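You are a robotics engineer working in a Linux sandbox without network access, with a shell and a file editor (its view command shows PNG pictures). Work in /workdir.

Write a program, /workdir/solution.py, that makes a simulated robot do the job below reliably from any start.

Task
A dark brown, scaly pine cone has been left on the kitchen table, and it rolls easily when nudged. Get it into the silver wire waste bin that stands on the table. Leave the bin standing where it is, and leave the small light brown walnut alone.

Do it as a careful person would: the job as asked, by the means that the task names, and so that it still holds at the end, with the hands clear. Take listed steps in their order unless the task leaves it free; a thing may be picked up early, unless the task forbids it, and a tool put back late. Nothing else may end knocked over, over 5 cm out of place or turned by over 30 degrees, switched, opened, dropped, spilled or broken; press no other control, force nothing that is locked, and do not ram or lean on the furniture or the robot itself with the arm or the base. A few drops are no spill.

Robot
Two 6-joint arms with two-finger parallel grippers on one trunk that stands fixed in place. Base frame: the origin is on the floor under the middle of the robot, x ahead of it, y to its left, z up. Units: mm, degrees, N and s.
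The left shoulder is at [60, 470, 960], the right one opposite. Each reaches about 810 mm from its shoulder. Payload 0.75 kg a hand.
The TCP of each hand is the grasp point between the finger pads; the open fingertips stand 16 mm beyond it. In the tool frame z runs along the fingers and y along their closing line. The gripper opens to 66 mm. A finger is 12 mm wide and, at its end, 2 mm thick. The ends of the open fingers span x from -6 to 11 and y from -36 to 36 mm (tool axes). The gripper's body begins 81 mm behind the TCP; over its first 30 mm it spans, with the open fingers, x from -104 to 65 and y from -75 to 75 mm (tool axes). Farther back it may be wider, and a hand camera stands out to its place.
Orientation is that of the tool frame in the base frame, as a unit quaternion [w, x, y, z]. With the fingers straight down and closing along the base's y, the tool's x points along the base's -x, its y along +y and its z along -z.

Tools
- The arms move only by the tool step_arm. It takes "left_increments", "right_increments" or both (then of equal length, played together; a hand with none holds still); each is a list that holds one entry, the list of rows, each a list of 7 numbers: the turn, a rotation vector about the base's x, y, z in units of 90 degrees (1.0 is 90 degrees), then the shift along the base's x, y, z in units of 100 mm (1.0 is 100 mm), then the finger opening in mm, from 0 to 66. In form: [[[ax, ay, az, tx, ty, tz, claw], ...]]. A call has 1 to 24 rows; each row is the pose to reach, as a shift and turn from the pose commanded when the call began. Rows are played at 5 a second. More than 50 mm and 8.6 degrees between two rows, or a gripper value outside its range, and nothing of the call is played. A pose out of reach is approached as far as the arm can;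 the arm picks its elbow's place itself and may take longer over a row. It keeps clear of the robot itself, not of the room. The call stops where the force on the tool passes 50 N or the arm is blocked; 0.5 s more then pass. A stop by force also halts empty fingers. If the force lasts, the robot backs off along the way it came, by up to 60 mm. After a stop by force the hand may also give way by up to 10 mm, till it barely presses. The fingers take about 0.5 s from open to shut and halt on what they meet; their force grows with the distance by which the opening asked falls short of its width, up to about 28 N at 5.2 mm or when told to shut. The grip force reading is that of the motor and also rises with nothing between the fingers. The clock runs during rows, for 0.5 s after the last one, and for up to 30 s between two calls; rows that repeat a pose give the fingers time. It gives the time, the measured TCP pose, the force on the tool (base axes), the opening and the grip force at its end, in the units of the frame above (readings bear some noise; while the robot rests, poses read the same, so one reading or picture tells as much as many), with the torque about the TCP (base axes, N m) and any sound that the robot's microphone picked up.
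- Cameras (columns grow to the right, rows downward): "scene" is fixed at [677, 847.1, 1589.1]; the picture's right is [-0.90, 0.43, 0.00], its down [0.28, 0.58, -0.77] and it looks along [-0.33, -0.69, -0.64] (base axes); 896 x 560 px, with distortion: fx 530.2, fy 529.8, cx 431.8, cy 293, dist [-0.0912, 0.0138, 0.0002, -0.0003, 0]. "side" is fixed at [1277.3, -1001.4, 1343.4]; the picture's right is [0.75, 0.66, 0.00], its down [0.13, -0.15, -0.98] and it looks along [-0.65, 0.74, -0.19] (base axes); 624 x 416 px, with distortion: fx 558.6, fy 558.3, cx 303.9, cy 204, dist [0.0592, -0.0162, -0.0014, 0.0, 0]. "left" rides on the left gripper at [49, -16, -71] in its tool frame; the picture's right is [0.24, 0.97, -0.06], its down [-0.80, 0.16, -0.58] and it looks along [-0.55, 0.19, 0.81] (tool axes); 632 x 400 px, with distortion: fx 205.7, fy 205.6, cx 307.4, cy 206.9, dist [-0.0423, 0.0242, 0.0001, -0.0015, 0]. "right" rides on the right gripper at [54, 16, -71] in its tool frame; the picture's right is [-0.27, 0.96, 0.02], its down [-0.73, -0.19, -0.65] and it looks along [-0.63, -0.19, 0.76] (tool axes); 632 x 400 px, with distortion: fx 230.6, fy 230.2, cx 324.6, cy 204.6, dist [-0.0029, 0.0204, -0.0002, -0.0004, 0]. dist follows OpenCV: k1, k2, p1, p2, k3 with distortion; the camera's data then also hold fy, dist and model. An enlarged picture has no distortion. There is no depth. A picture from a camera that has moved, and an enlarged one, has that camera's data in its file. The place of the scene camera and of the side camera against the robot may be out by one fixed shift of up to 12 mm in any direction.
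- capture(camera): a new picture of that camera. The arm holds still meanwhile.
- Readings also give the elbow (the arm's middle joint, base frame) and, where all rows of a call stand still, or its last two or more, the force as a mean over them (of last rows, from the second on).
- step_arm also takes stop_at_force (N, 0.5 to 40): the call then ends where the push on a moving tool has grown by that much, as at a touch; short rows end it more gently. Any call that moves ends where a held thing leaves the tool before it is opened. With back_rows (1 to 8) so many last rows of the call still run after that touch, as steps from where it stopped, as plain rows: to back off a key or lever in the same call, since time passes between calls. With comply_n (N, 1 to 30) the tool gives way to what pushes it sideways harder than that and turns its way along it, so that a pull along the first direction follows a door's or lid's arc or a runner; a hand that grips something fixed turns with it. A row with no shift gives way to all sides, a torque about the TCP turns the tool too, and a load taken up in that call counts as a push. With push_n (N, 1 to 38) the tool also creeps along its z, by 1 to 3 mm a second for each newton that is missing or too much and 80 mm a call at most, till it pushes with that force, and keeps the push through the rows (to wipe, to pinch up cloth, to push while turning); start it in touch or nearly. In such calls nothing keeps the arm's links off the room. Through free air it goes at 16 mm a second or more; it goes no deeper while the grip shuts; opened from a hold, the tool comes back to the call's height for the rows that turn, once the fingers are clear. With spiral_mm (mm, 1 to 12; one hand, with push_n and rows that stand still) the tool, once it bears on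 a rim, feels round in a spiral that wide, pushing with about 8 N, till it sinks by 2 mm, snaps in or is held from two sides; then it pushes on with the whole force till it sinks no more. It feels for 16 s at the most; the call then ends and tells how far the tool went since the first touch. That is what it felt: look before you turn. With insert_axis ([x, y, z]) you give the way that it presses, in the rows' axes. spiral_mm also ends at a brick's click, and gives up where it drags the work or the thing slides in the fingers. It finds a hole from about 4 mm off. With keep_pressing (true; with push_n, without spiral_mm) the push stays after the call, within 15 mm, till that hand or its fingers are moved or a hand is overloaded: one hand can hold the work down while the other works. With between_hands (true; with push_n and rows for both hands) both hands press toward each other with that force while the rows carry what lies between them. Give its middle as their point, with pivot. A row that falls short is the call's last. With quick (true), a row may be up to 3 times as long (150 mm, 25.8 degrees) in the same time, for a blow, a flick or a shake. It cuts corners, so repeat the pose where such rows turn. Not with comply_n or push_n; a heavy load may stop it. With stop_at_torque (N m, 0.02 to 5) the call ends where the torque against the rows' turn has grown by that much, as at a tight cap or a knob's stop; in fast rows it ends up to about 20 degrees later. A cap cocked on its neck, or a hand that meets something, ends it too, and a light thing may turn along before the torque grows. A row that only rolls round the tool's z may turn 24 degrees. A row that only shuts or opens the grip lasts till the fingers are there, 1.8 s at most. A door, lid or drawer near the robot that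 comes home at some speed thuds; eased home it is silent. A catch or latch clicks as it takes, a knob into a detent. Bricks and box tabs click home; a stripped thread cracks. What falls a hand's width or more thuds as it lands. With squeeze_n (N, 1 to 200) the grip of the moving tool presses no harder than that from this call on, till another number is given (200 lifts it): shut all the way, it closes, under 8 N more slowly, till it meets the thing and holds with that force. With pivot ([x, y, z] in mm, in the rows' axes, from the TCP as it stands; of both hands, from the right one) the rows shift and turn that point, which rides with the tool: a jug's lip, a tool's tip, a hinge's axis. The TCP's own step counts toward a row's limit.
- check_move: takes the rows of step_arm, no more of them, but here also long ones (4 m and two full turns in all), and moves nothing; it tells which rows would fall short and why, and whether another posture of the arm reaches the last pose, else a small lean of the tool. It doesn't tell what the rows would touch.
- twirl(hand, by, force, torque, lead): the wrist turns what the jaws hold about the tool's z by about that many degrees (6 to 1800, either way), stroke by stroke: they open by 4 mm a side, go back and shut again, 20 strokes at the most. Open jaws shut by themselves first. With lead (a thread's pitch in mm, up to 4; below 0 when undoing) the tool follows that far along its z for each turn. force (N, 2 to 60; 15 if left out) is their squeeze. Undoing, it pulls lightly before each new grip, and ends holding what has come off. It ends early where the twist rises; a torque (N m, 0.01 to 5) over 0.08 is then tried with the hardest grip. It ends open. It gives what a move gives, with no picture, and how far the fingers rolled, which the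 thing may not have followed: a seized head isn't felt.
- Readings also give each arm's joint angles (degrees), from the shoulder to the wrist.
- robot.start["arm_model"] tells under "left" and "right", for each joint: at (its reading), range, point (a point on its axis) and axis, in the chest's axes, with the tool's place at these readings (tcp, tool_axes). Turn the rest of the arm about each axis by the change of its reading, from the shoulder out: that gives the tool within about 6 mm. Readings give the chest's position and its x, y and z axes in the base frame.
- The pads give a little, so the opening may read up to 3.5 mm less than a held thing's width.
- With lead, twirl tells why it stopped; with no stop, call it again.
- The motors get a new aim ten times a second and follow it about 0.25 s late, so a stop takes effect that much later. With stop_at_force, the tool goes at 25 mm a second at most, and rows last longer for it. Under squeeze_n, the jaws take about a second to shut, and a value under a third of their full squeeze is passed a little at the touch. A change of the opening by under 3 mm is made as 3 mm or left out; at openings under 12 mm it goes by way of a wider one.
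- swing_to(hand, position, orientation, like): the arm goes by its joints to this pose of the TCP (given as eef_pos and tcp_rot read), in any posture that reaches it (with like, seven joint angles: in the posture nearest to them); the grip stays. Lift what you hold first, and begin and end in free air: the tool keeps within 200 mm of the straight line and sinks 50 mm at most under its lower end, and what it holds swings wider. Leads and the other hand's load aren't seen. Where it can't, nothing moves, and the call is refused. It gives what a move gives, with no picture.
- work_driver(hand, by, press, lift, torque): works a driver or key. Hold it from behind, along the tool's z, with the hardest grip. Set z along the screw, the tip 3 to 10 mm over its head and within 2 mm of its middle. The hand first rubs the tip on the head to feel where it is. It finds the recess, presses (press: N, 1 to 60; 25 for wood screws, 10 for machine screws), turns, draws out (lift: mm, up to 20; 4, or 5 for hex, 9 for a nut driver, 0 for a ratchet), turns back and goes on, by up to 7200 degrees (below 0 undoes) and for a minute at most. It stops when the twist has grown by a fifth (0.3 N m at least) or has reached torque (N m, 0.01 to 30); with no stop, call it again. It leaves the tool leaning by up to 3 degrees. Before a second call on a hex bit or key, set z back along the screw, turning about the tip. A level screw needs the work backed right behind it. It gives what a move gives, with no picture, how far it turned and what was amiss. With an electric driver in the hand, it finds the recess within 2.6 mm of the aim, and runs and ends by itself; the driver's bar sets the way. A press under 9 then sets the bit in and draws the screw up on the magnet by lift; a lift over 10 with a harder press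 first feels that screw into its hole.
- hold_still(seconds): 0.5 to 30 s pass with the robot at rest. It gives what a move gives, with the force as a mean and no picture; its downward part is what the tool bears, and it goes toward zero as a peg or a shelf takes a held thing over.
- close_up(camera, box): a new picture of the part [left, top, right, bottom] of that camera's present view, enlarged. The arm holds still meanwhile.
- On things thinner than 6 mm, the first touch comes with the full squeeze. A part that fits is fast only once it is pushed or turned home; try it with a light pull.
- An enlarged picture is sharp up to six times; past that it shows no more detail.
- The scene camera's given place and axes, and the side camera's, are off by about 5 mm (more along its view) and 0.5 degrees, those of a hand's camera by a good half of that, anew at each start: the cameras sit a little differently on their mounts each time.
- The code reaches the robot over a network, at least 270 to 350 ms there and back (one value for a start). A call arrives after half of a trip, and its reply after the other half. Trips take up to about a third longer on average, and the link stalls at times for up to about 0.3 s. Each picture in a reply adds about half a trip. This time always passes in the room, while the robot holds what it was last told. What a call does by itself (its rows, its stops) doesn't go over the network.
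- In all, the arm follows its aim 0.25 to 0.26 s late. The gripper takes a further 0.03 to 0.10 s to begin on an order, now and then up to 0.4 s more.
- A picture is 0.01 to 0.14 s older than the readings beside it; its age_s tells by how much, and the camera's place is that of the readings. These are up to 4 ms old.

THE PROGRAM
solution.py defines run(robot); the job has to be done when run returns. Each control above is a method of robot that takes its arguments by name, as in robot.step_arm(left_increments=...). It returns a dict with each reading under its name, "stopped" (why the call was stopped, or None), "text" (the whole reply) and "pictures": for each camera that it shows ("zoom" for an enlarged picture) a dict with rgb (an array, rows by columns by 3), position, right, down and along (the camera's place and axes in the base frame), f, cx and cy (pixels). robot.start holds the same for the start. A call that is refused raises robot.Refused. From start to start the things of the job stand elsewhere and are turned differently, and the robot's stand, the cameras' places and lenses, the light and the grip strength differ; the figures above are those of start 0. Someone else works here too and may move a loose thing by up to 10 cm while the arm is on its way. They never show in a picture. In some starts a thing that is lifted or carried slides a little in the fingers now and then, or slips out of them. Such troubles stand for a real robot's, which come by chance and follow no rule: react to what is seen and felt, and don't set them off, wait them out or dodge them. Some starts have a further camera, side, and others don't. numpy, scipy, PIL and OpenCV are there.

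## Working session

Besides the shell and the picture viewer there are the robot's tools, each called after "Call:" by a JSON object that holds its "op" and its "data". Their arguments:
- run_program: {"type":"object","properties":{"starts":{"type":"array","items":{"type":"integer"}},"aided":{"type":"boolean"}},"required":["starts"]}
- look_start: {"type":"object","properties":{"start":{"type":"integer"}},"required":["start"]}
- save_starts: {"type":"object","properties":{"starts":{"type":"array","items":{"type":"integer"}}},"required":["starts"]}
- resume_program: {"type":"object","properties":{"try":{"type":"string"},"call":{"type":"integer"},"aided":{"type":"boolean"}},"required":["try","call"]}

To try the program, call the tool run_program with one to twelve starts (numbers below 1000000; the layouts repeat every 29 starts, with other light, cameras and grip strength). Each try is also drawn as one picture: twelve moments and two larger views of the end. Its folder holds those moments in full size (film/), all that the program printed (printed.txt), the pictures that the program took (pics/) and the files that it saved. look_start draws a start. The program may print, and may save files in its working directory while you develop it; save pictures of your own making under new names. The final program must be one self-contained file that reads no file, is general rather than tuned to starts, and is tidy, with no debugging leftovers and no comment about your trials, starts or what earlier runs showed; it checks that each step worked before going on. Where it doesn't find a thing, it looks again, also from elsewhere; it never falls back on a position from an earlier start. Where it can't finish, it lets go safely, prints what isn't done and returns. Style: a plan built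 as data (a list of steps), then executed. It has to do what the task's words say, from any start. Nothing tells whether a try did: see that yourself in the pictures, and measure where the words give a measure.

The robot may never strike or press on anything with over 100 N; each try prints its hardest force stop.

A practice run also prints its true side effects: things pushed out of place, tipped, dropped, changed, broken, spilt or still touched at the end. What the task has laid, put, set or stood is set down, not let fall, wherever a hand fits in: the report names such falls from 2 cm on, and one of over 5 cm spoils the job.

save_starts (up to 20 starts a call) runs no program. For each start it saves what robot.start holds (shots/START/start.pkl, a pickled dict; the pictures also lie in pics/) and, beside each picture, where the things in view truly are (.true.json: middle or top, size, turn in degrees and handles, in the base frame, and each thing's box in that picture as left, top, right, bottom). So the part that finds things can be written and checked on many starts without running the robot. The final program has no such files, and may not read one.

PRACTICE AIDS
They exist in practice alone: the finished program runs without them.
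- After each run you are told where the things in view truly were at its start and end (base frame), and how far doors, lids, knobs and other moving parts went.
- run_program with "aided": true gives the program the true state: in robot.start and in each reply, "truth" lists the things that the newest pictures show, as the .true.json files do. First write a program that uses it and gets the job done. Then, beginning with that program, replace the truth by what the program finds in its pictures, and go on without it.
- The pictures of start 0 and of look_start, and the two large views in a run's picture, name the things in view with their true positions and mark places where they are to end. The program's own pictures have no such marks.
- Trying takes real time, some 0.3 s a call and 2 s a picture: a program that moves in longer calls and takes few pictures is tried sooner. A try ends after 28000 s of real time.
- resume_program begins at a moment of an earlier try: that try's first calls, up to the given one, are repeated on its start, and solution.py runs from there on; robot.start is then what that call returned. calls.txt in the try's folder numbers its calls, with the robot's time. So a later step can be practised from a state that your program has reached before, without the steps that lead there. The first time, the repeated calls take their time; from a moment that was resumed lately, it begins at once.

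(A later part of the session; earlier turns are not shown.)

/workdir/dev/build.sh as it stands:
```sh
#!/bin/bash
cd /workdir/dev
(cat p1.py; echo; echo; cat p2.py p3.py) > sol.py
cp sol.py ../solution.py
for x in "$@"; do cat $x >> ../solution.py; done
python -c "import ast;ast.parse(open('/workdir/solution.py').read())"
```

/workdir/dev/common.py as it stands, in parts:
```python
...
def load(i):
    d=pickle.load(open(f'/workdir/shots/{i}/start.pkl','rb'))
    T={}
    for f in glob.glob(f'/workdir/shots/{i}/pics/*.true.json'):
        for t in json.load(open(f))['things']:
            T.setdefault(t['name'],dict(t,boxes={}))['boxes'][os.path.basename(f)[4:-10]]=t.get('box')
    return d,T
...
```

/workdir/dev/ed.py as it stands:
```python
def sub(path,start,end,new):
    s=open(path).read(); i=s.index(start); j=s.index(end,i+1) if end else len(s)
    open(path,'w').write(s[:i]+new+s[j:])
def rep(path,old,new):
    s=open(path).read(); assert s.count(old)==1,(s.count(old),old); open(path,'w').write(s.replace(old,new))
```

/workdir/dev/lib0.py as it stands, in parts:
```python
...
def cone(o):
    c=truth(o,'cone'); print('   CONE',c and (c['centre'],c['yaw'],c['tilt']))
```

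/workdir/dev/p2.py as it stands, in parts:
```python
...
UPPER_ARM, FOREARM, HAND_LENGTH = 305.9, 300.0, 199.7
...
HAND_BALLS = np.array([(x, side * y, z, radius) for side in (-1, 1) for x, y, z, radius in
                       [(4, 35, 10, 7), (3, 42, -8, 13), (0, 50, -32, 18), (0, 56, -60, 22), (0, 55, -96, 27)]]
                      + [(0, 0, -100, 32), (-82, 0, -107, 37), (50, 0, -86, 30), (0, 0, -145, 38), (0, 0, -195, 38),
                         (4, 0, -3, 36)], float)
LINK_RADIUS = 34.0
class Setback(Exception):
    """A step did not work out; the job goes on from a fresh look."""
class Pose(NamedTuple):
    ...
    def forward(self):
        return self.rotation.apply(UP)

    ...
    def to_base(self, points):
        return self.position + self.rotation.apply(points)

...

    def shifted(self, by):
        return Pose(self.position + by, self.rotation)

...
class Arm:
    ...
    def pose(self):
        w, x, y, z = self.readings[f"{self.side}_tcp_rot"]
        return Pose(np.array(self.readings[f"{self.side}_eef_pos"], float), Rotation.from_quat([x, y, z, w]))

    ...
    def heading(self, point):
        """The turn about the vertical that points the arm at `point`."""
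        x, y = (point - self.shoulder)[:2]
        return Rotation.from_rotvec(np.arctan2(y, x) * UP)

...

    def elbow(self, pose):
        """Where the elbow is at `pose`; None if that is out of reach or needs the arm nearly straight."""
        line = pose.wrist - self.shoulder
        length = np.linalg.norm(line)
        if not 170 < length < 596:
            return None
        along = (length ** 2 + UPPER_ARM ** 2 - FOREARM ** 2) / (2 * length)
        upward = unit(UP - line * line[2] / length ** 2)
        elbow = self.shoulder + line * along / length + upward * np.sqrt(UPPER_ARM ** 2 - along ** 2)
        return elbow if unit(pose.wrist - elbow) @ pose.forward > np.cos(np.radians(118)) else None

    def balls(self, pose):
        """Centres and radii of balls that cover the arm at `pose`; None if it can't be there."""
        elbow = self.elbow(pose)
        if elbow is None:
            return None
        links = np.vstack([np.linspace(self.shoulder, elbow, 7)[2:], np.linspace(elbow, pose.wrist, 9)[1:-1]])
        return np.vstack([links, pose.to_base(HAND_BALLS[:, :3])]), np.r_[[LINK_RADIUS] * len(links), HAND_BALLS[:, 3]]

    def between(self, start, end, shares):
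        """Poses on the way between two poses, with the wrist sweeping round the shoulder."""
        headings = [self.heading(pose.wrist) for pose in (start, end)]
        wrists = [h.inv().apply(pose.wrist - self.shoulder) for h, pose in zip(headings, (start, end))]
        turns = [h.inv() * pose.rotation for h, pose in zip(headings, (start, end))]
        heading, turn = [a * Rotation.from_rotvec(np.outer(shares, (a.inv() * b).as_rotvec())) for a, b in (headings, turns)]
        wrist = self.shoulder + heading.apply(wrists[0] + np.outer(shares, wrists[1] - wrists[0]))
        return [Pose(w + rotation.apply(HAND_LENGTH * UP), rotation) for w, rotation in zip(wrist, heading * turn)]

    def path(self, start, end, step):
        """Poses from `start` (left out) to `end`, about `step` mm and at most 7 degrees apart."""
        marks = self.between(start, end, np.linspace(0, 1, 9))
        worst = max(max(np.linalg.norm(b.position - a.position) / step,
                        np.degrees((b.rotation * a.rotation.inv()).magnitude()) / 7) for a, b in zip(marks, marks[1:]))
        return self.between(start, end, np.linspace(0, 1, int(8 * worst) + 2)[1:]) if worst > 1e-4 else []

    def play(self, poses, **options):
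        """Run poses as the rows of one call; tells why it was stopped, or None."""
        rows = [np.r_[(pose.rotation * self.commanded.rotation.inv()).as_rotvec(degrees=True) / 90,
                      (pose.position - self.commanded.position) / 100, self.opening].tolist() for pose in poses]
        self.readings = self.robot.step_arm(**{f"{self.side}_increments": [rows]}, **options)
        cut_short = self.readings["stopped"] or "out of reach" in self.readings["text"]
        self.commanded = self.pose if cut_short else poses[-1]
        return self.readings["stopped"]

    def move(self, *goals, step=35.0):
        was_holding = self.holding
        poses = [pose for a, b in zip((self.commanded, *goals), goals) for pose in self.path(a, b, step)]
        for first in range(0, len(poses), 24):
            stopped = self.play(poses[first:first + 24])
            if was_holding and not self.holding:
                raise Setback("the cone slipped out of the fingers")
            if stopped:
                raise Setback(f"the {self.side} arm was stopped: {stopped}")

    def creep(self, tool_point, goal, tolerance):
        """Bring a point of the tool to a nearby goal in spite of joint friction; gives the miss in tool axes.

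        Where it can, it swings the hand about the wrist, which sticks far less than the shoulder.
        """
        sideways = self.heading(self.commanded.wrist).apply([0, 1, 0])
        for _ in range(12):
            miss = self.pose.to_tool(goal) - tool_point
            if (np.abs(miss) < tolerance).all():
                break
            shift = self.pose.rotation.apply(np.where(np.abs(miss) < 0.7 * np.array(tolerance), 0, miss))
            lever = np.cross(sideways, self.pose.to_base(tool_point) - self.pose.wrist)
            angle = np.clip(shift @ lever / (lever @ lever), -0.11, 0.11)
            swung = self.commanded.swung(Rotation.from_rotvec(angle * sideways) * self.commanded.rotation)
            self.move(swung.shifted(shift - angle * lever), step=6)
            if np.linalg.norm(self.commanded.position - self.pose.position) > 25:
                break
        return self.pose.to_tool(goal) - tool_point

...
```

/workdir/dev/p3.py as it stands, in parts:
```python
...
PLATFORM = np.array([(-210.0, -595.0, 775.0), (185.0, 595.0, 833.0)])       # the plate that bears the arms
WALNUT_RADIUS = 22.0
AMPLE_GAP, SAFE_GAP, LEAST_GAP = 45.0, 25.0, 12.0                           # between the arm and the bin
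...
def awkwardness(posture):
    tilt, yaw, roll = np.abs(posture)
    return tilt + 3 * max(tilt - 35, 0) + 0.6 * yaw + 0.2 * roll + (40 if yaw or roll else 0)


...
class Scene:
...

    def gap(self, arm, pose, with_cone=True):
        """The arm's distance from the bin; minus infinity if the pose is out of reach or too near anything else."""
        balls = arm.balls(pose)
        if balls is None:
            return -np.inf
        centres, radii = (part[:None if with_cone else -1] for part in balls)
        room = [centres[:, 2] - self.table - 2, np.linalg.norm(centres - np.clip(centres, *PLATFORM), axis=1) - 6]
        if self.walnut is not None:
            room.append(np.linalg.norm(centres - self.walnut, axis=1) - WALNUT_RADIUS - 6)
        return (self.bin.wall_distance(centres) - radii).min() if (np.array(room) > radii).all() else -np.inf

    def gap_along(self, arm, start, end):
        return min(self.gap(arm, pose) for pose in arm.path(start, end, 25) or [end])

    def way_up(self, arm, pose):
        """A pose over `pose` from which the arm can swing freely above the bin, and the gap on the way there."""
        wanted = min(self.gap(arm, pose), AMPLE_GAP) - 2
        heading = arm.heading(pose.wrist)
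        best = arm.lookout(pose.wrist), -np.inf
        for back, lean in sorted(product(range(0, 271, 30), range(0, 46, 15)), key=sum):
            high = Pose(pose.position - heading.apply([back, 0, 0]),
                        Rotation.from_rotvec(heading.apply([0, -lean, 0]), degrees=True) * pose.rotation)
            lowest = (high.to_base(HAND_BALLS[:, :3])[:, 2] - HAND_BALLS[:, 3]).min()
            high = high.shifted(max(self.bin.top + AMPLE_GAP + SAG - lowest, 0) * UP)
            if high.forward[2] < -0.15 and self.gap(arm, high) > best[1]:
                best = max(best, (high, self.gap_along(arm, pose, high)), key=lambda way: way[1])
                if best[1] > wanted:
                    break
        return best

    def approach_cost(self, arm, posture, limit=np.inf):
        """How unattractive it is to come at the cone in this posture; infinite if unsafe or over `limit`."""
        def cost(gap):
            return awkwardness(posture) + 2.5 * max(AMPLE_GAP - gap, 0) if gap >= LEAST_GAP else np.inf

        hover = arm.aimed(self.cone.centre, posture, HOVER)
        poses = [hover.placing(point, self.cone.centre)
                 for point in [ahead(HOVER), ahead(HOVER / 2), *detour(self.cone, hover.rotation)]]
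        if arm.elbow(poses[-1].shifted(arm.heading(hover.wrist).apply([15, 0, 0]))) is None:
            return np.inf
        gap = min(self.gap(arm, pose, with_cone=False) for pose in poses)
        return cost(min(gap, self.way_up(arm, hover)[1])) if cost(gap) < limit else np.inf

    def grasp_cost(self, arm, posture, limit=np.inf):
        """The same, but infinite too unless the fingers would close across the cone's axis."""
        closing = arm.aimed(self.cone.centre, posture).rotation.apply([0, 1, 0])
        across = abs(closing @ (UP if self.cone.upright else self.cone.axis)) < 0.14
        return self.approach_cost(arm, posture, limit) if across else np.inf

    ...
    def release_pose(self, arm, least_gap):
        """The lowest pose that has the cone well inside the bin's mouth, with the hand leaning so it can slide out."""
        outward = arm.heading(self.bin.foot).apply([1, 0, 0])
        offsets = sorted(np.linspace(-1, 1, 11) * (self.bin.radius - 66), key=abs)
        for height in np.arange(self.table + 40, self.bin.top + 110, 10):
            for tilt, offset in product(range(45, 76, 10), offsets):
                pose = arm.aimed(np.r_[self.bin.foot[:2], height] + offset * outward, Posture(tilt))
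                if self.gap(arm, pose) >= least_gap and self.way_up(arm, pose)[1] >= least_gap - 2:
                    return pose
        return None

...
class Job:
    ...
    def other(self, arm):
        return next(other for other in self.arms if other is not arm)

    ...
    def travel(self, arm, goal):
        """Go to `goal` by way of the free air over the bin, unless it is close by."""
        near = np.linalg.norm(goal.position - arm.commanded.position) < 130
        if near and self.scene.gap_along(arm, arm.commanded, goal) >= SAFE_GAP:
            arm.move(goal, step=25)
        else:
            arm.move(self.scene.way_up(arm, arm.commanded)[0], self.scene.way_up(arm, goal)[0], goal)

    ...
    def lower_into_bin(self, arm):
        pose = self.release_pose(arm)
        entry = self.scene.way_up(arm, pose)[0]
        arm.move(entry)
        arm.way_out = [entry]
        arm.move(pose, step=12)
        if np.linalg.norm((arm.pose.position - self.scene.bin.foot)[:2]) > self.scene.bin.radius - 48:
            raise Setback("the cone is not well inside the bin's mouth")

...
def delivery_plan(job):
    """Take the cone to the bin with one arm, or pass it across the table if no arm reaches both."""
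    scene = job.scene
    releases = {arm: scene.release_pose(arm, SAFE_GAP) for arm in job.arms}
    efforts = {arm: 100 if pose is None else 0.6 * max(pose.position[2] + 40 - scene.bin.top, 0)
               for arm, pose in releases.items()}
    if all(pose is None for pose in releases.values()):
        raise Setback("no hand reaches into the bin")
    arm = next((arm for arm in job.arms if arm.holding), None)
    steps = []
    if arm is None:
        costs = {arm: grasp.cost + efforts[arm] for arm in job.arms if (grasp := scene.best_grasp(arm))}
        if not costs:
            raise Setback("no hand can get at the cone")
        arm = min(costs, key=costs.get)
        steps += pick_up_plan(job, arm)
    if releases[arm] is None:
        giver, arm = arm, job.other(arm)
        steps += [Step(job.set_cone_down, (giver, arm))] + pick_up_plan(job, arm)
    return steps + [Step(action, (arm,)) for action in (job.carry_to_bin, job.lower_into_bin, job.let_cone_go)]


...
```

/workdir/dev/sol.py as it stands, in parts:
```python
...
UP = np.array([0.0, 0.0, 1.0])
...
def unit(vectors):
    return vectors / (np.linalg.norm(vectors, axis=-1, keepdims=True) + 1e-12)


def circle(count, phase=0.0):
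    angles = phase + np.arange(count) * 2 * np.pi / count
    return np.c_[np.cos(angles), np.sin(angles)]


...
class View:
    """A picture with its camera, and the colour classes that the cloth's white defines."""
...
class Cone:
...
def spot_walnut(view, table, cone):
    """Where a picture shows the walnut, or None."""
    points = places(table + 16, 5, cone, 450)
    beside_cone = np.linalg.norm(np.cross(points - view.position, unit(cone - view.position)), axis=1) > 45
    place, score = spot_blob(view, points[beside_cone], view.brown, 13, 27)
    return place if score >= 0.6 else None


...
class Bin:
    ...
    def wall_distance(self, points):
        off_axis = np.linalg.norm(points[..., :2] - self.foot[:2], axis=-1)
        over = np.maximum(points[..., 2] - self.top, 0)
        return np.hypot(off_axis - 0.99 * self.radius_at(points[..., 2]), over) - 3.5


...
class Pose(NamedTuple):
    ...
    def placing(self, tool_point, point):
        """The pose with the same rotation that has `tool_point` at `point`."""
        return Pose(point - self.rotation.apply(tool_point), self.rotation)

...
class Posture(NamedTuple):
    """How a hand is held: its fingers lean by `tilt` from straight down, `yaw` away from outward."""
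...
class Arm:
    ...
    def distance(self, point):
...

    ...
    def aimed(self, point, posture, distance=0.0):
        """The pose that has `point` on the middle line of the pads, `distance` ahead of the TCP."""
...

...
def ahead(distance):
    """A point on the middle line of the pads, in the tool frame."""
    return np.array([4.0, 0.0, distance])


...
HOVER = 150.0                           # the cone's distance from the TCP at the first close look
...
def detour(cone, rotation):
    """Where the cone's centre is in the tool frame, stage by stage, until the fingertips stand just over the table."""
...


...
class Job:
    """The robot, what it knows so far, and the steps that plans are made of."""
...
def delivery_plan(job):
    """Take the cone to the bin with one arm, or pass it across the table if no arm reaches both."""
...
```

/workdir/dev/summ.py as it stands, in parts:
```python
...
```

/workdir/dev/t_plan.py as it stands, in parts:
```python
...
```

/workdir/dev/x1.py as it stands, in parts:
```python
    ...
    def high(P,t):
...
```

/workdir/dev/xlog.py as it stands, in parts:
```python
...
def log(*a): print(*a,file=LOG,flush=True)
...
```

```bash
cd /workdir/dev && python - <<'E'
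from ed import *
P='p2.py'
sub(P,"    def elbow(self, pose):","    def between(",'''    def elbow(self, pose):
        line = unit(pose.wrist - self.shoulder)
        length = np.clip(np.linalg.norm(pose.wrist - self.shoulder), 50, UPPER_ARM + FOREARM - 1)
        along = (length ** 2 + UPPER_ARM ** 2 - FOREARM ** 2) / (2 * length)
        return self.shoulder + line * along + unit(UP - line * line[2]) * np.sqrt(UPPER_ARM ** 2 - along ** 2)

    def reaches(self, pose, reserve=0.0):
        """Whether the arm can be at `pose` with the elbow bent and the wrist bent down; a straight one may lock."""
        forearm = unit(pose.wrist - self.elbow(pose))
        under = np.cross(self.heading(pose.wrist).apply([0, 1, 0]), forearm)
        return (170 < np.linalg.norm(pose.wrist - self.shoulder) < 596 - reserve
                and pose.forward @ under > np.sin(np.radians(5 + reserve))
                and pose.forward @ forearm > np.cos(np.radians(118)))

    def balls(self, pose):
        """Centres and radii of balls that cover the arm at `pose`."""
        elbow = self.elbow(pose)
        links = np.vstack([np.linspace(self.shoulder, elbow, 7)[2:], np.linspace(elbow, pose.wrist, 9)[1:-1]])
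        return np.vstack([links, pose.to_base(HAND_BALLS[:, :3])]), np.r_[[LINK_RADIUS] * len(links), HAND_BALLS[:, 3]]

''')
sub(P,"    def play(self, poses","    def creep(",'''    def play(self, poses, **options):
        """Run poses as the rows of one call; tells what kept the hand from the last one, or None."""
        rows = [np.r_[(pose.rotation * self.commanded.rotation.inv()).as_rotvec(degrees=True) / 90,
                      (pose.position - self.commanded.position) / 100, self.opening].tolist() for pose in poses]
        self.readings = self.robot.step_arm(**{f"{self.side}_increments": [rows]}, **options)
        stopped = self.readings["stopped"]
        self.commanded = self.pose if stopped or "out of reach" in self.readings["text"] else poses[-1]
        arrived = self.commanded.within(poses[-1], 15, 4) and self.pose.within(poses[-1], 70, 12)
        return stopped or (None if arrived else "it fell short of its goal")

    def move(self, *goals, step=35.0):
        was_holding = self.holding
        poses = [pose for a, b in zip((self.commanded, *goals), goals) for pose in self.path(a, b, step)]
        for first in range(0, len(poses), 24):
            trouble = self.play(poses[first:first + 24])
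            if was_holding and not self.holding:
                raise Setback("the cone slipped out of the fingers")
            if trouble:
                raise Setback(f"the {self.side} arm stopped: {trouble}")

''')
rep(P,'''    def shifted(self, by):
        return Pose''','''    def within(self, other, distance, angle):
        return (np.linalg.norm(other.position - self.position) < distance
                and np.degrees((other.rotation * self.rotation.inv()).magnitude()) < angle)

    def shifted(self, by):
        return Pose''')
P='p3.py'
sub(P,"    def gap(self, arm","    def gap_along",'''    def gap(self, arm, pose, with_cone=True):
        """The arm's distance from the bin; next to nothing if the pose is strained or too near anything else."""
        centres, radii = (part[:None if with_cone else -1] for part in arm.balls(pose))
        room = [centres[:, 2] - self.table - 2, np.linalg.norm(centres - np.clip(centres, *PLATFORM), axis=1) - 6]
        if self.walnut is not None:
            room.append(np.linalg.norm(centres - self.walnut, axis=1) - WALNUT_RADIUS - 6)
        gap = (self.bin.wall_distance(centres) - radii).min()
        return gap if arm.reaches(pose) and (np.array(room) > radii).all() else min(gap, gap / 10, LEAST_GAP / 2)

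''')
rep(P,"if high.forward[2] < -0.15 and self.gap(arm, high) > best[1]:","if high.forward[2] < -0.15 and arm.reaches(high) and self.gap(arm, high) > best[1]:")
rep(P,"        wanted = min(self.gap(arm, pose), AMPLE_GAP) - 2\n","        wanted = np.clip(self.gap(arm, pose), SAFE_GAP, AMPLE_GAP) - 2\n")
rep(P,"""        if arm.elbow(poses[-1].shifted(arm.heading(hover.wrist).apply([15, 0, 0]))) is None:
""","""        if not all(arm.reaches(pose, reserve=14) for pose in (poses[-1], hover)):
""")
rep(P,"                if self.gap(arm, pose) >= least_gap and self.way_up(arm, pose)[1] >= least_gap - 2:\n                    return pose",
"                if arm.reaches(pose) and self.gap(arm, pose) >= least_gap:\n                    if self.way_up(arm, pose)[1] >= least_gap - 2:\n                        return pose")
E
./build.sh xlog.py && python t_plan.py
```

```text
0 | l 639/502 (20, 20, 0, 0) h192 o53 t45 | r 438/934 (0, 0, 0, 0) None 0.2s left
1 | l 723/501 None h192 o53 t45 | r 680/831 (35, 35, 0, 0) None 0.3s right relay [360.    60.   789.72] 0.3s
2 | l 577/666 (5, 5, 0, 0) h192 o49 t45 | r 906/667 None h192 o49 t45 0.4s left
3 | l 740/667 None h182 o45 t45 | r 372/770 (0, 0, 0, 0) h303 o-50 t55 0.4s right
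4 | l 596/451 (157, 35, 60, 0) h192 o52 t45 | r 491/693 (85, 10, 0, 45) h243 o39 t55 0.9s right
5 | l 612/502 (58, 15, 0, 0) h192 o53 t45 | r 564/818 (10, 10, 0, 0) h353 o-62 t75 0.3s left
6 | l 611/634 (10, 10, 0, 0) h202 o43 t45 | r 1052/588 None h192 o56 t45 0.3s left
7 | l 825/557 None h192 o53 t45 | r 355/635 (0, 0, 0, 0) h192 o53 t45 0.3s right
8 | l 538/906 (0, 0, 0, 0) None | r 667/428 (30, 30, 0, 0) h182 o48 t45 0.2s right
9 | l 741/452 None h182 o47 t45 | r 467/759 (0, 0, 0, 0) h303 o-53 t55 0.3s right
10 | l 1014/843 None None | r 276/602 (0, 0, 0, 0) h192 o52 t45 0.4s right
11 | l 1327/1351 None None | r 636/486 (20, 20, 0, 0) h192 o38 t45 0.3s right
12 | l 492/678 (5, 5, 0, 0) h212 o29 t45 | r 763/573 None h192 o55 t45 0.3s left
13 | l 546/440 (49, 0, 0, -45) h182 o43 t45 | r 470/916 (49, 0, 0, 45) None 0.3s left
14 | l 718/519 None h182 o44 t45 | r 406/695 (0, 0, 0, 0) h223 o44 t55 0.3s right
15 | l 625/719 (20, 20, 0, 0) h283 o28 t65 | r 801/1179 None None 0.5s left
16 | l 603/541 (10, 10, 0, 0) h182 o47 t45 | r 472/856 (0, 0, 0, 0) None 0.3s left
17 | l 818/552 None h192 o54 t45 | r 614/823 (15, 15, 0, 0) None 0.4s right relay [330.     0.   777.72] 0.0s
18 | l 580/446 (5, 5, 0, 0) h182 o43 t45 | r 598/844 (10, 10, 0, 0) None 0.2s left
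19 | l 831/496 None h192 o53 t45 | r 270/704 (0, 0, 0, 0) h263 o52 t65 0.4s right
20 | l 702/579 None h182 o48 t45 | r 569/806 (5, 5, 0, 0) h343 o-55 t75 0.4s right
21 | l 727/555 None h192 o39 t45 | r 411/689 (0, 0, 0, 0) h223 o50 t55 0.4s right
22 | l 502/700 (0, 0, 0, 0) h243 o51 t65 | r 799/464 None h192 o42 t45 0.4s left
23 | l 578/477 (60, 5, 0, 75) h182 o49 t45 | r 441/753 (55, 0, 0, -75) h313 o-32 t55 0.4s left
24 | l 795/665 None h202 o42 t45 | r 511/716 (19, 10, 0, 0) h273 o40 t65 0.4s right
25 | l 672/536 (30, 30, 0, 0) h192 o53 t45 | r 489/840 (0, 0, 0, 0) None 0.2s left
26 | l 798/455 None h192 o49 t45 | r 439/676 (0, 0, 0, 0) h202 o37 t45 0.3s right
27 | l 707/581 None h192 o53 t45 | r 621/885 (15, 15, 0, 0) None 0.3s right relay [330.     0.   788.72] 0.0s
28 | l 706/468 None h182 o47 t45 | r 625/825 (20, 20, 0, 0) None 0.3s right relay [330.     0.   785.72] 0.0s
```

```bash
cd /workdir/dev && cat > t_dbg.py <<'E'
import sys,time
from common import *
from sol import *
class Rb: pass
def setup(i):
    d,T=load(i);r=Rb();r.start=d;job=Job(r);s=job.scene
    c=T['pine cone'];b=T['wire waste basket'];z=c['foot_top_z'][0];v=View(d['pictures']['scene'])
    s.table=z;s.bin=Bin(np.r_[b['centre'][:2],z],.492*b['size'][0]);s.cone=Cone(np.r_[c['centre'][:2],z+32]);s.walnut=spot_walnut(v,z,s.cone.centre)
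    job.overview=v
    return job,s
if __name__=='__main__':
  job,s=setup(int(sys.argv[1]));a=job.arms[int(sys.argv[2])]
  for t in range(0,51,5):
    h=a.aimed(s.cone.centre,Posture(t),HOVER);P=[h.placing(p,s.cone.centre) for p in [ahead(HOVER),ahead(75),*detour(s.cone,h.rotation)]]
    print(t,[round(s.gap(a,p,False)) for p in P],round(np.linalg.norm(P[-1].wrist-a.shoulder)),a.reaches(P[-1],14),a.reaches(h,14),s.way_up(a,h)[1])
E
python t_dbg.py 27 0; python t_dbg.py 4 1
```

```text
0 [6, 6, 6, 6, 6, 6] 712 False False 6.0
5 [6, 6, 6, 6, 6, 6] 695 False False 6.0
10 [6, 6, 6, 6, 6, 6] 678 False False 6.0
15 [6, 6, 6, 6, 6, 6] 661 False False 6.0
20 [6, 6, 6, 6, 6, 6] 644 False False 44.47953309818605
25 [51, 6, 6, 6, 6, 6] 628 False False 47.73940006399846
30 [45, 66, 6, 6, 6, 6] 613 False True 42.09863075399193
35 [41, 61, 83, 6, 6, 6] 598 False True 37.03103127889749
40 [40, 57, 78, 86, 6, 86] 584 False True 35.69405541251311
45 [40, 54, 74, 82, 88, 83] 572 True False 37.9103405550748
50 [4, 52, 70, 78, 85, 80] 561 False False 33.35528195238656
0 [-21, -25, -4, -1, -2, -17] 495 True True 4.879203613759657
5 [-3, -12, 6, 8, 5, -10] 478 True True 21.83529814704619
10 [16, 2, 17, 18, 13, -2] 461 True True 31.6244582226998
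15 [37, 17, -6, -10, -9, 6] 444 True True 49.31683430772834
20 [57, 32, 6, 0, 0, 15] 428 True True 66.42890223317048
25 [78, 48, 18, 11, 10, 25] 412 False True 85.65145805558129
30 [99, 65, 32, 23, 20, 35] 396 False True 105.07213037554209
35 [120, 82, 46, 36, 3, 5] 382 False False 124.5174351492229
40 [140, 6, 6, 5, 4, 6] 369 False False 140.60326308155703
45 [6, 6, 6, 6, 5, 6] 357 False False 6.0
50 [6, 6, 6, 6, 6, 6] 347 False False 6.0
```

```bash
cd /workdir/dev && nproc && cat > t_cov.py <<'E'
from t_dbg import *
from multiprocessing import Pool
import matplotlib;matplotlib.use('Agg');import matplotlib.pyplot as plt
E
python -c "import matplotlib" ; cat > t_cov.py <<'E'
from t_dbg import *
from multiprocessing import Pool
def one(i):
    job,s=setup(i);c0=s.cone.centre.copy();o=[]
    for r in (60,100):
      for d in circle(8):
        s.cone=Cone(c0+np.r_[d*r,0]);c=s.cone.centre
        db=np.linalg.norm((c-s.bin.foot)[:2]);dw=999 if s.walnut is None else np.linalg.norm((c-s.walnut)[:2])
        if db<s.bin.radius+30 or dw<55 or c[0]<220: continue
        t=time.time()
        try: P=delivery_plan(job);ok=1
        except Setback as e: ok=0
        o.append((ok,'db%d dw%d x%d %d/%d'%(db,dw,c[0],*[a.distance(c) for a in job.arms]),time.time()-t))
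    return i,sum(x[0] for x in o),len(o),'%.1fs'%max(x[2] for x in o),[x[1] for x in o if not x[0]]
with Pool(4) as p:
    for r in p.imap(one,range(29)): print(*r,flush=True)
E
OMP_NUM_THREADS=1 timeout 550 python t_cov.py
```

```text
2
0 14 14 0.9s []
1 10 16 1.0s ['db300 dw245 x641 767/727', 'db254 dw278 x623 727/740', 'db220 dw286 x581 683/720', 'db320 dw264 x681 798/759', 'db246 dw314 x651 732/780', 'db183 dw326 x581 658/748']
2 16 16 1.5s []
3 16 16 0.9s []
4 12 13 2.2s ['db178 dw999 x261 502/520']
5 16 16 2.3s []
6 14 15 0.9s ['db525 dw227 x766 710/1112']
7 16 16 0.7s []
8 15 15 0.9s []
9 16 16 1.0s []
10 15 15 0.8s []
11 14 16 1.7s ['db393 dw146 x744 1374/728', 'db348 dw222 x714 1422/729']
12 15 15 1.8s []
13 10 10 0.8s []
14 16 16 1.6s []
15 14 16 1.2s ['db343 dw193 x687 711/870', 'db419 dw119 x657 722/801']
16 14 14 0.8s []
17 14 15 1.0s ['db305 dw232 x658 815/712']
18 16 16 1.7s []
19 13 14 1.3s ['db570 dw155 x220 884/175']
20 16 16 1.3s []
21 16 16 1.4s []
22 12 12 1.0s []
23 10 10 1.3s []
24 15 15 1.6s []
25 16 16 0.8s []
26 14 14 0.9s []
27 15 16 1.5s ['db227 dw999 x598 708/721']
28 15 16 0.8s ['db266 dw999 x600 708/724']Traceback (most recent call last):
  File "<string>", line 1, in <module>
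    import matplotlib
ModuleNotFoundError: No module named 'matplotlib'
```

```bash
cd /workdir/dev && python - <<'E'
from ed import *
P='p2.py'
sub(P,"    def elbow(self, pose):","    def balls(",'''    def stretch(self, pose):
        return np.linalg.norm(pose.wrist - self.shoulder)

    def elbow(self, pose):
        line, length = unit(pose.wrist - self.shoulder), np.clip(self.stretch(pose), 50, UPPER_ARM + FOREARM - 1)
        along = (length ** 2 + UPPER_ARM ** 2 - FOREARM ** 2) / (2 * length)
        return self.shoulder + line * along + unit(UP - line * line[2]) * np.sqrt(UPPER_ARM ** 2 - along ** 2)

    def wrist_bend(self, pose):
        """How far the hand is bent down from the forearm's line. A nearly straight wrist can lock."""
        forearm = unit(pose.wrist - self.elbow(pose))
        under = np.cross(self.heading(pose.wrist).apply([0, 1, 0]), forearm)
        return np.degrees(np.arctan2(pose.forward @ under, pose.forward @ forearm))

    def reaches(self, pose):
        return 170 < self.stretch(pose) < 596 and 5 < self.wrist_bend(pose) < 118

''')
P='p3.py'
sub(P,"    def approach_cost(self","    def grasp_cost",'''    def approach_cost(self, arm, posture, limit=np.inf):
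        """How unattractive it is to come at the cone in this posture; infinite if unsafe or over `limit`."""
        hover = arm.aimed(self.cone.centre, posture, HOVER)
        poses = [hover.placing(point, self.cone.centre)
                 for point in [ahead(HOVER), ahead(HOVER / 2), *detour(self.cone, hover.rotation)]]
        if not arm.reaches(poses[-1]) or arm.wrist_bend(poses[-1]) < 19:
            return np.inf
        strain = awkwardness(posture) + 5 * max(arm.stretch(poses[-1]) - 580, 0)

        def cost(gap):
            return strain + 2.5 * max(AMPLE_GAP - gap, 0) if gap >= LEAST_GAP else np.inf

        gap = min(self.gap(arm, pose, with_cone=False) for pose in poses)
        return cost(min(gap, self.way_up(arm, hover)[1])) if cost(gap) < limit else np.inf

''')
rep(P,"efforts = {arm: 100 if","efforts = {arm: 70 if")
rep(P,"        arm.move(entry)\n","        self.travel(arm, entry)\n")
E
./build.sh xlog.py && python t_plan.py 1 4 5 8 11 19 20 27 && python - <<'E'
import glob,re,numpy as np
for d in sorted(glob.glob('/workdir/runs/0*')):
    try: s=open(d+'/log.txt').read()
    except: continue
    a=re.search(r'find_cone.*? cone \[(.*?)\]',s);b=re.search(r'hover_over_cone.*? cone \[(.*?)\]',s)
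    if a and b: print(d[-12:],np.round(np.linalg.norm(np.array(a[1].split(),float)-np.array(b[1].split(),float))),end='; ')
E
```

```text
1 | l 723/501 None h192 o53 t45 | r 680/831 (35, 35, 0, 0) None 0.2s right relay [360.    60.   789.72] 0.3s
4 | l 596/451 (157, 35, 60, 0) h192 o52 t45 | r 491/693 (85, 10, 0, 45) h243 o39 t55 0.8s right
5 | l 612/502 (39, 10, 0, 0) h192 o53 t45 | r 564/818 (10, 10, 0, 0) h353 o-62 t75 0.2s left
8 | l 538/906 (0, 0, 0, 0) None | r 667/428 (30, 30, 0, 0) h182 o48 t45 0.1s right
11 | l 1327/1351 None None | r 636/486 (20, 20, 0, 0) h192 o38 t45 0.2s right
19 | l 831/496 None h192 o53 t45 | r 270/704 (0, 0, 0, 0) h263 o52 t65 0.3s right
20 | l 702/579 (156, 50, 30, 0) h182 o48 t45 | r 569/806 (5, 5, 0, 0) h343 o-55 t75 0.2s right
27 | l 707/581 (93, 45, 0, 0) h192 o53 t45 | r 621/885 (15, 15, 0, 0) None 0.2s right relay [330.     0.   788.72] 0.0s
s/008_start0 36.0; /008_start13 21.0; s/008_start2 2.0; s/008_start3 15.0; s/008_start4 15.0; s/008_start8 11.0; /009_start13 21.0; s/009_start2 4.0; /012_start17 9.0; /013_start59 17.0; /013_start63 16.0; /013_start64 31.0; /013_start67 2.0; /013_start69 21.0; /013_start71 14.0; /013_start73 27.0; /013_start77 9.0; /013_start78 27.0; /013_start81 10.0; /013_start85 12.0; /013_start86 7.0; 014_start115 4.0; 015_start116 11.0; 015_start118 32.0; 015_start119 12.0; 015_start120 25.0; 015_start121 11.0; 015_start123 7.0; 015_start125 4.0; 015_start126 7.0; 015_start128 12.0; 015_start130 9.0; 015_start132 18.0; 015_start134 13.0; 016_start120 24.0; 
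```

Call:
{"op": "run_program", "data": {"starts": [120]}}

```text
start 120: the program ran to its end; ended at 85 s after 44 calls; force stops 0; side effects: none; picture: runs/017_start120/film.png
truly, at the start (base frame, mm): pine cone middle [332.0, -61.0, 784.0], turned 8.0 degrees; wire waste basket middle [376.0, 147.0, 885.0], turned 75.0 degrees
truly, at the end (base frame, mm): pine cone middle [334.0, 147.0, 778.0], turned -169.0 degrees; wire waste basket middle [376.0, 147.0, 885.0], turned 75.0 degrees
Done: the pine cone lies in the bin.
```

```bash
cd /workdir/runs/017_start120 && cut -c1-200 log.txt
```

```text
clear_hand 0.0s left t=3 [ 336.5  470.5 1188. ] miss [ 2.5  0.5 -2. ] w 66.0 
clear_hand 0.0s right t=4 [ 332.7 -470.3 1188.9] miss [-1.3 -0.3 -1.1] w 66.0 
 [bin 0.228] find_bin 4.9s [362.3 145.3 750. ] R127.3 None None
 [blob25 1.00]  [blob13 0.97] find_cone 0.0s cone [320. -62. 782.] [0. 0. 1.] wal [ 397.5 -202.   766. ] None
clear_hand 0.0s left t=3 [ 336.5  470.5 1188. ] miss [ 2.5  0.5 -2. ] w 66.0 
 [bin 0.143] track_bin 2.2s [360.2 142.  750. ] R127.9 False None
 [bin 0.181] track_bin 2.3s [362.2 145.1 750. ] R127.3 False None
 [blob25 1.00]  [blob13 1.00]  m0.51 m0.52 m0.49 m0.50 m0.81 m0.98 m0.48hover_over_cone 5.3s right t=23 [308.6 -84.6 932.5] miss [-1.9  0.3  2.3] w 66.0  cone [321. -49. 782.] [ 0. -0.  1.] wal [ 381.
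   creep 4s [ 4.  0. 90.] miss [-0.6  1.6 -0.8] tilt 12.3
   fit n48 m0.43 R31.8 sl1.02 [322.9 -55.7 782.2] [ 0.  -0.1  1. ] [4.2 2.9 1. ] jump 7.0
   creep 2s [ 4.  0. 55.] miss [-1.8 -0.7 -0.5] tilt 11.7
   fit n48 m0.43 R31.8 sl1.03 [325.6 -57.8 781.6] [ 0.  -0.1  1. ] [4.1 3.3 1.1] jump 1.4
   creep 3s [ 4.  0. 42.] miss [-1.8  0.4 -1.8] tilt 11.8
   fit n48 m0.41 R32.0 sl1.02 [327.1 -58.6 780.8] [ 0.  -0.1  1. ] [4.  3.5 1.1] jump 1.2
close_in 0.2s right t=36 [323.9 -65.4 821.4] miss [-5.5  0.7 -2.2] w 66.0 
   creep 4s [-16.    0.   30.9] miss [ 1.2 -0.   0.4] tilt 8.9
   creep 2s [-18.    0.   12.9] miss [-1.2  0.2 -0. ] tilt 7.6
   creep 4s [-14.    0.   -4.1] miss [-0.1  0.3 -0. ] tilt 8.3
   creep 4s [ 4.   0.  -4.1] miss [ 1.6  0.4 -0.7] tilt 12.3
straddle_cone 0.0s right t=50 [336.  -60.3 777. ] miss [-6.9  0.  -2.9] w 66.0 
   grip 0.0 59.4 
 [blob25 0.00] calibrate 0.0s [362.2 145.1 748.7] R127.3 None None cone [327.1 -58.6 780.8] [ 0.  -0.1  1. ] wal [ 381. -189.  766.] Posture(tilt=10, yaw=0, roll=45)
grip_cone 0.0s right t=52 [336.6 -58.3 777.4] miss [-4.9  0.7 -2.5] w 59.4 
lift_cone 0.0s right t=57 [ 324.5  -76.7 1105.4] miss [  3.1   0.3 -18.6] w 59.4 
 [bin 0.164] track_bin 2.5s [362.6 146.1 748.7] R127.5 False None
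carry_to_bin 2.8s right t=61 [ 384.5  192.  1142.9] miss [  1.2   0.7 -10.7] w 59.4 
lower_into_bin 0.3s right t=67 [ 383.9  192.6 1047.9] miss [ 0.2  1.4 -4.4] w 59.4 
   grip 66.0 66.0 thud
   grip 0.0 0.0 
let_cone_go 0.0s right t=74 [ 383.5  192.  1041.8] miss [ -0.5   1.4 -10.5] w 0.0 
clear_hand 0.0s left t=3 [ 336.5  470.5 1188. ] miss [ 2.5  0.5 -2. ] w 66.0 
   grip 66.0 66.0 
clear_hand 0.0s right t=84 [ 339.2 -467.9 1183.7] miss [ 5.2  2.1 -6.3] w 66.0 
 [bin 0.236] find_bin 6.5s [362.8 146.6 748.7] R127.4 None None
 [blob25 0.71]  [blob25 0.00]  [blob25 0.71]  [blob13 0.97] find_cone 0.0s cone [325.  153.  780.7] [0. 0. 1.] wal [ 397.5 -202.   764.7] Posture(tilt=10, yaw=0, roll=45)
```

Call:
{"op": "run_program", "data": {"starts": [117,122,124,127,129,131,135,136,137,138,140,142]}}

```text
start 117: the program ran to its end; ended at 178 s after 101 calls; force stops 0; side effects: none; picture: runs/018_start117/film.png
truly, at the start (base frame, mm): pine cone middle [581.0, -32.0, 793.0], turned 33.0 degrees; wire waste basket middle [502.0, 234.0, 899.0], turned -8.0 degrees
truly, at the end (base frame, mm): pine cone middle [468.0, 218.0, 791.0], turned -1.0 degrees; wire waste basket middle [503.0, 234.0, 899.0], turned -8.0 degrees
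Done: the pine cone lies in the bin.

start 122: the program ran to its end; ended at 268 s after 128 calls; force stops 0; side effects: none; picture: runs/018_start122/film.png
truly, at the start (base frame, mm): pine cone middle [666.0, 390.0, 786.0], turned 40.0 degrees; wire waste basket middle [451.0, -30.0, 895.0], turned -170.0 degrees
truly, at the end (base frame, mm): pine cone middle [404.0, 258.0, 786.0], turned 34.0 degrees; wire waste basket middle [451.0, -30.0, 895.0], turned -170.0 degrees
Setback: the cone sticks between the fingers.
Setback: the cone sticks between the fingers.
Setback: the cone sticks between the fingers.
Setback: the cone sticks between the fingers.
Setback: the cone sticks between the fingers.
Setback: the cone sticks between the fingers.
Not done: the pine cone has not been seen in the bin.

start 124: the program ran to its end; ended at 82 s after 38 calls; force stops 0; side effects: none; picture: runs/018_start124/film.png
truly, at the start (base frame, mm): pine cone middle [434.0, 83.0, 788.0], turned -57.0 degrees; wire waste basket middle [468.0, -339.0, 887.0], turned 38.0 degrees
truly, at the end (base frame, mm): pine cone middle [508.0, -328.0, 792.0], turned -97.0 degrees; wire waste basket middle [468.0, -338.0, 887.0], turned 38.0 degrees
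Done: the pine cone lies in the bin.

start 127: the program ran to its end; ended at 87 s after 43 calls; force stops 0; side effects: none; picture: runs/018_start127/film.png
truly, at the start (base frame, mm): pine cone middle [644.0, -722.0, 796.0], turned 79.0 degrees; wire waste basket middle [370.0, -845.0, 897.0], turned 114.0 degrees
truly, at the end (base frame, mm): pine cone middle [398.0, -873.0, 801.0], turned 58.0 degrees; wire waste basket middle [370.0, -845.0, 897.0], turned 114.0 degrees
Done: the pine cone lies in the bin.

start 129: the program ran to its end; ended at 107 s after 53 calls; force stops 0; side effects: none; picture: runs/018_start129/film.png
truly, at the start (base frame, mm): pine cone middle [253.0, -41.0, 794.0], turned -117.0 degrees; wire waste basket middle [482.0, 344.0, 883.0], turned 92.0 degrees
truly, at the end (base frame, mm): pine cone middle [465.0, 352.0, 789.0], turned 81.0 degrees; wire waste basket middle [484.0, 344.0, 883.0], turned 92.0 degrees
Done: the pine cone lies in the bin.

start 131: the program ran to its end; ended at 90 s after 43 calls; force stops 0; side effects: none; picture: runs/018_start131/film.png
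truly, at the start (base frame, mm): pine cone middle [587.0, 134.0, 797.0], turned 34.0 degrees; wire waste basket middle [779.0, 465.0, 904.0], turned -10.0 degrees
truly, at the end (base frame, mm): pine cone middle [791.0, 519.0, 790.0], turned 15.0 degrees; wire waste basket middle [779.0, 465.0, 904.0], turned -10.0 degrees
Done: the pine cone lies in the bin.

start 135: the program ran to its end; ended at 91 s after 44 calls; force stops 0; side effects: none; picture: runs/018_start135/film.png
truly, at the start (base frame, mm): pine cone middle [291.0, -329.0, 789.0], turned -54.0 degrees; wire waste basket middle [425.0, 133.0, 895.0], turned 77.0 degrees
truly, at the end (base frame, mm): pine cone middle [432.0, 128.0, 785.0], turned -36.0 degrees; wire waste basket middle [426.0, 133.0, 895.0], turned 77.0 degrees; walnut middle [378.0, -411.0, 771.0], turned 1.0 degrees
Done: the pine cone lies in the bin.

start 136: the program ran to its end; ended at 77 s after 40 calls; force stops 0; side effects: none; picture: runs/018_start136/film.png
truly, at the start (base frame, mm): pine cone middle [484.0, -90.0, 789.0], turned -148.0 degrees; wire waste basket middle [554.0, 167.0, 883.0], turned 46.0 degrees
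truly, at the end (base frame, mm): pine cone middle [527.0, 127.0, 782.0], turned 114.0 degrees; wire waste basket middle [553.0, 166.0, 883.0], turned 46.0 degrees
Done: the pine cone lies in the bin.

start 137: the program ran to its end; ended at 98 s after 50 calls; force stops 0; side effects: none; picture: runs/018_start137/film.png
truly, at the start (base frame, mm): pine cone middle [363.0, -191.0, 778.0], turned 133.0 degrees; wire waste basket middle [464.0, 89.0, 880.0], turned -15.0 degrees
truly, at the end (base frame, mm): pine cone middle [491.0, 63.0, 775.0], turned -157.0 degrees; wire waste basket middle [465.0, 90.0, 880.0], turned -15.0 degrees; walnut middle [338.0, -330.0, 759.0], turned -2.0 degrees
Done: the pine cone lies in the bin.

start 138: the program ran to its end; ended at 96 s after 52 calls; force stops 0; side effects: none; picture: runs/018_start138/film.png
truly, at the start (base frame, mm): pine cone middle [487.0, 206.0, 795.0], turned -115.0 degrees; wire waste basket middle [393.0, -146.0, 884.0], turned -47.0 degrees
truly, at the end (base frame, mm): pine cone middle [427.0, -105.0, 790.0], turned 106.0 degrees; wire waste basket middle [393.0, -147.0, 884.0], turned -47.0 degrees
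Done: the pine cone lies in the bin.

start 140: the program ran to its end; ended at 77 s after 36 calls; force stops 0; side effects: none; picture: runs/018_start140/film.png
truly, at the start (base frame, mm): pine cone middle [493.0, -197.0, 781.0], turned -141.0 degrees; wire waste basket middle [566.0, 37.0, 889.0], turned 55.0 degrees; walnut middle [471.0, -353.0, 763.0], turned -5.0 degrees
truly, at the end (base frame, mm): pine cone middle [530.0, 25.0, 777.0], turned -8.0 degrees; wire waste basket middle [566.0, 37.0, 889.0], turned 55.0 degrees
Done: the pine cone lies in the bin.

start 142: the program ran to its end; ended at 100 s after 46 calls; force stops 0; side effects: none; picture: runs/018_start142/film.png
truly, at the start (base frame, mm): pine cone middle [432.0, -236.0, 785.0], turned 88.0 degrees; wire waste basket middle [367.0, 133.0, 881.0], turned -100.0 degrees
truly, at the end (base frame, mm): pine cone middle [352.0, 120.0, 778.0], turned 164.0 degrees; wire waste basket middle [367.0, 134.0, 881.0], turned -100.0 degrees
Done: the pine cone lies in the bin.
```

```bash
cd /workdir/dev && python summ.py 018; grep -c CUT ../runs/018*/log.txt | grep -v ':0'
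```

```text
117 L1 35,0,0 -15,0,0 n32 m0.65 R33.2 n48 m0.47 R33.8 j 3.7 1.6 0.5 5.9 3.3 0.3 | gr64.0 li62.6 gr59.4 li58.9 ca58.9 lo57.5 final 0.80 0.00 0.80 minbin 0.204 t 177 sink 16.5 13.3 11.1 9.2 6.4 4.0 1.7 0.4 -0.5 -1.1 -5.4 -6.0 -6.2 -7.0 tilt 38.1
122 L6 15,0,0 n45 m0.54 R32.7 j 4.9 3.1 1.3 | gr63.0 li63.0 ca63.0 lo63.0 ca65.0 lo65.0 ca64.8 lo64.8 ca64.8 lo64.8 ca64.8 lo64.8 ca64.8 lo64.8 final minbin 0.117 t 268 sink 16.7 14.2 11.6 9.5 7.5 4.9 2.9 1.6 -0.9 -5.0 -6.4 -9.4 -9.7 -9.6 -9.8 tilt 15.7 !! let_cone_go Setback('the cone sticks between the fingers') !! let_cone_go Setback('the cone sticks between the fingers') !! let_cone_go Setback('the cone sticks between the fingers') !! let_cone_go Setback('the cone sticks between the fingers') !! let_cone_go Setback('the cone sticks between the fingers') !! let_cone_go Setback('the cone sticks between the fingers')
124 L8 30,0,0 n48 m0.40 R31.4 j 5.8 1.5 0.9 | gr56.5 li56.5 ca56.5 lo56.5 final 0.76 0.20 0.76 minbin 0.216 t 81
127 L11 20,0,0 n44 m0.43 R33.3 j 10.3 1.2 1.1 | gr61.4 li59.8 ca59.8 lo59.2 final 0.69 0.00 0.69 minbin 0.116 t 86
129 L13 0,0,75 n48 m0.59 R34.2 j 3.5 2.0 1.2 | gr59.5 li59.5 ca59.5 lo59.5 final 0.91 minbin 0.169 t 106
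131 L15 20,0,0 n48 m0.35 R30.5 j 15.6 1.4 0.6 | gr54.6 li54.1 ca54.1 lo54.1 final 0.98 minbin 0.151 t 90
135 L19 0,0,0 n48 m0.37 R29.5 j 10.2 3.3 1.4 | gr57.5 li57.5 ca57.5 lo57.5 final 0.85 minbin 0.2 t 90
136 L20 5,0,0 n48 m0.35 R31.4 j 4.7 1.3 1.0 | gr58.8 li56.1 ca56.1 lo56.1 final 0.65 0.00 0.65 minbin 0.195 t 77
137 L21 0,0,0 n48 m0.42 R32.2 j 9.6 1.3 0.6 | gr63.0 li62.6 ca62.6 lo62.6 final 0.77 0.10 0.77 minbin 0.198 t 97
138 L22 0,0,0 n48 m0.49 R33.2 j 8.7 0.5 1.2 | gr63.3 li63.3 ca63.0 lo61.0 final 0.66 0.24 0.66 minbin 0.17 t 95
140 L24 10,0,0 n48 m0.38 R31.3 j 9.7 1.2 0.3 | gr59.1 li59.1 ca59.1 lo58.0 final 0.88 minbin 0.222 t 76
142 L26 0,0,0 n48 m0.34 R30.6 j 4.9 1.2 0.3 | gr59.4 li59.4 ca59.4 lo59.4 final 0.52 0.04 0.52 0.26 0.09 0.26 0.78 0.12 0.78 minbin 0.194 t 90
```

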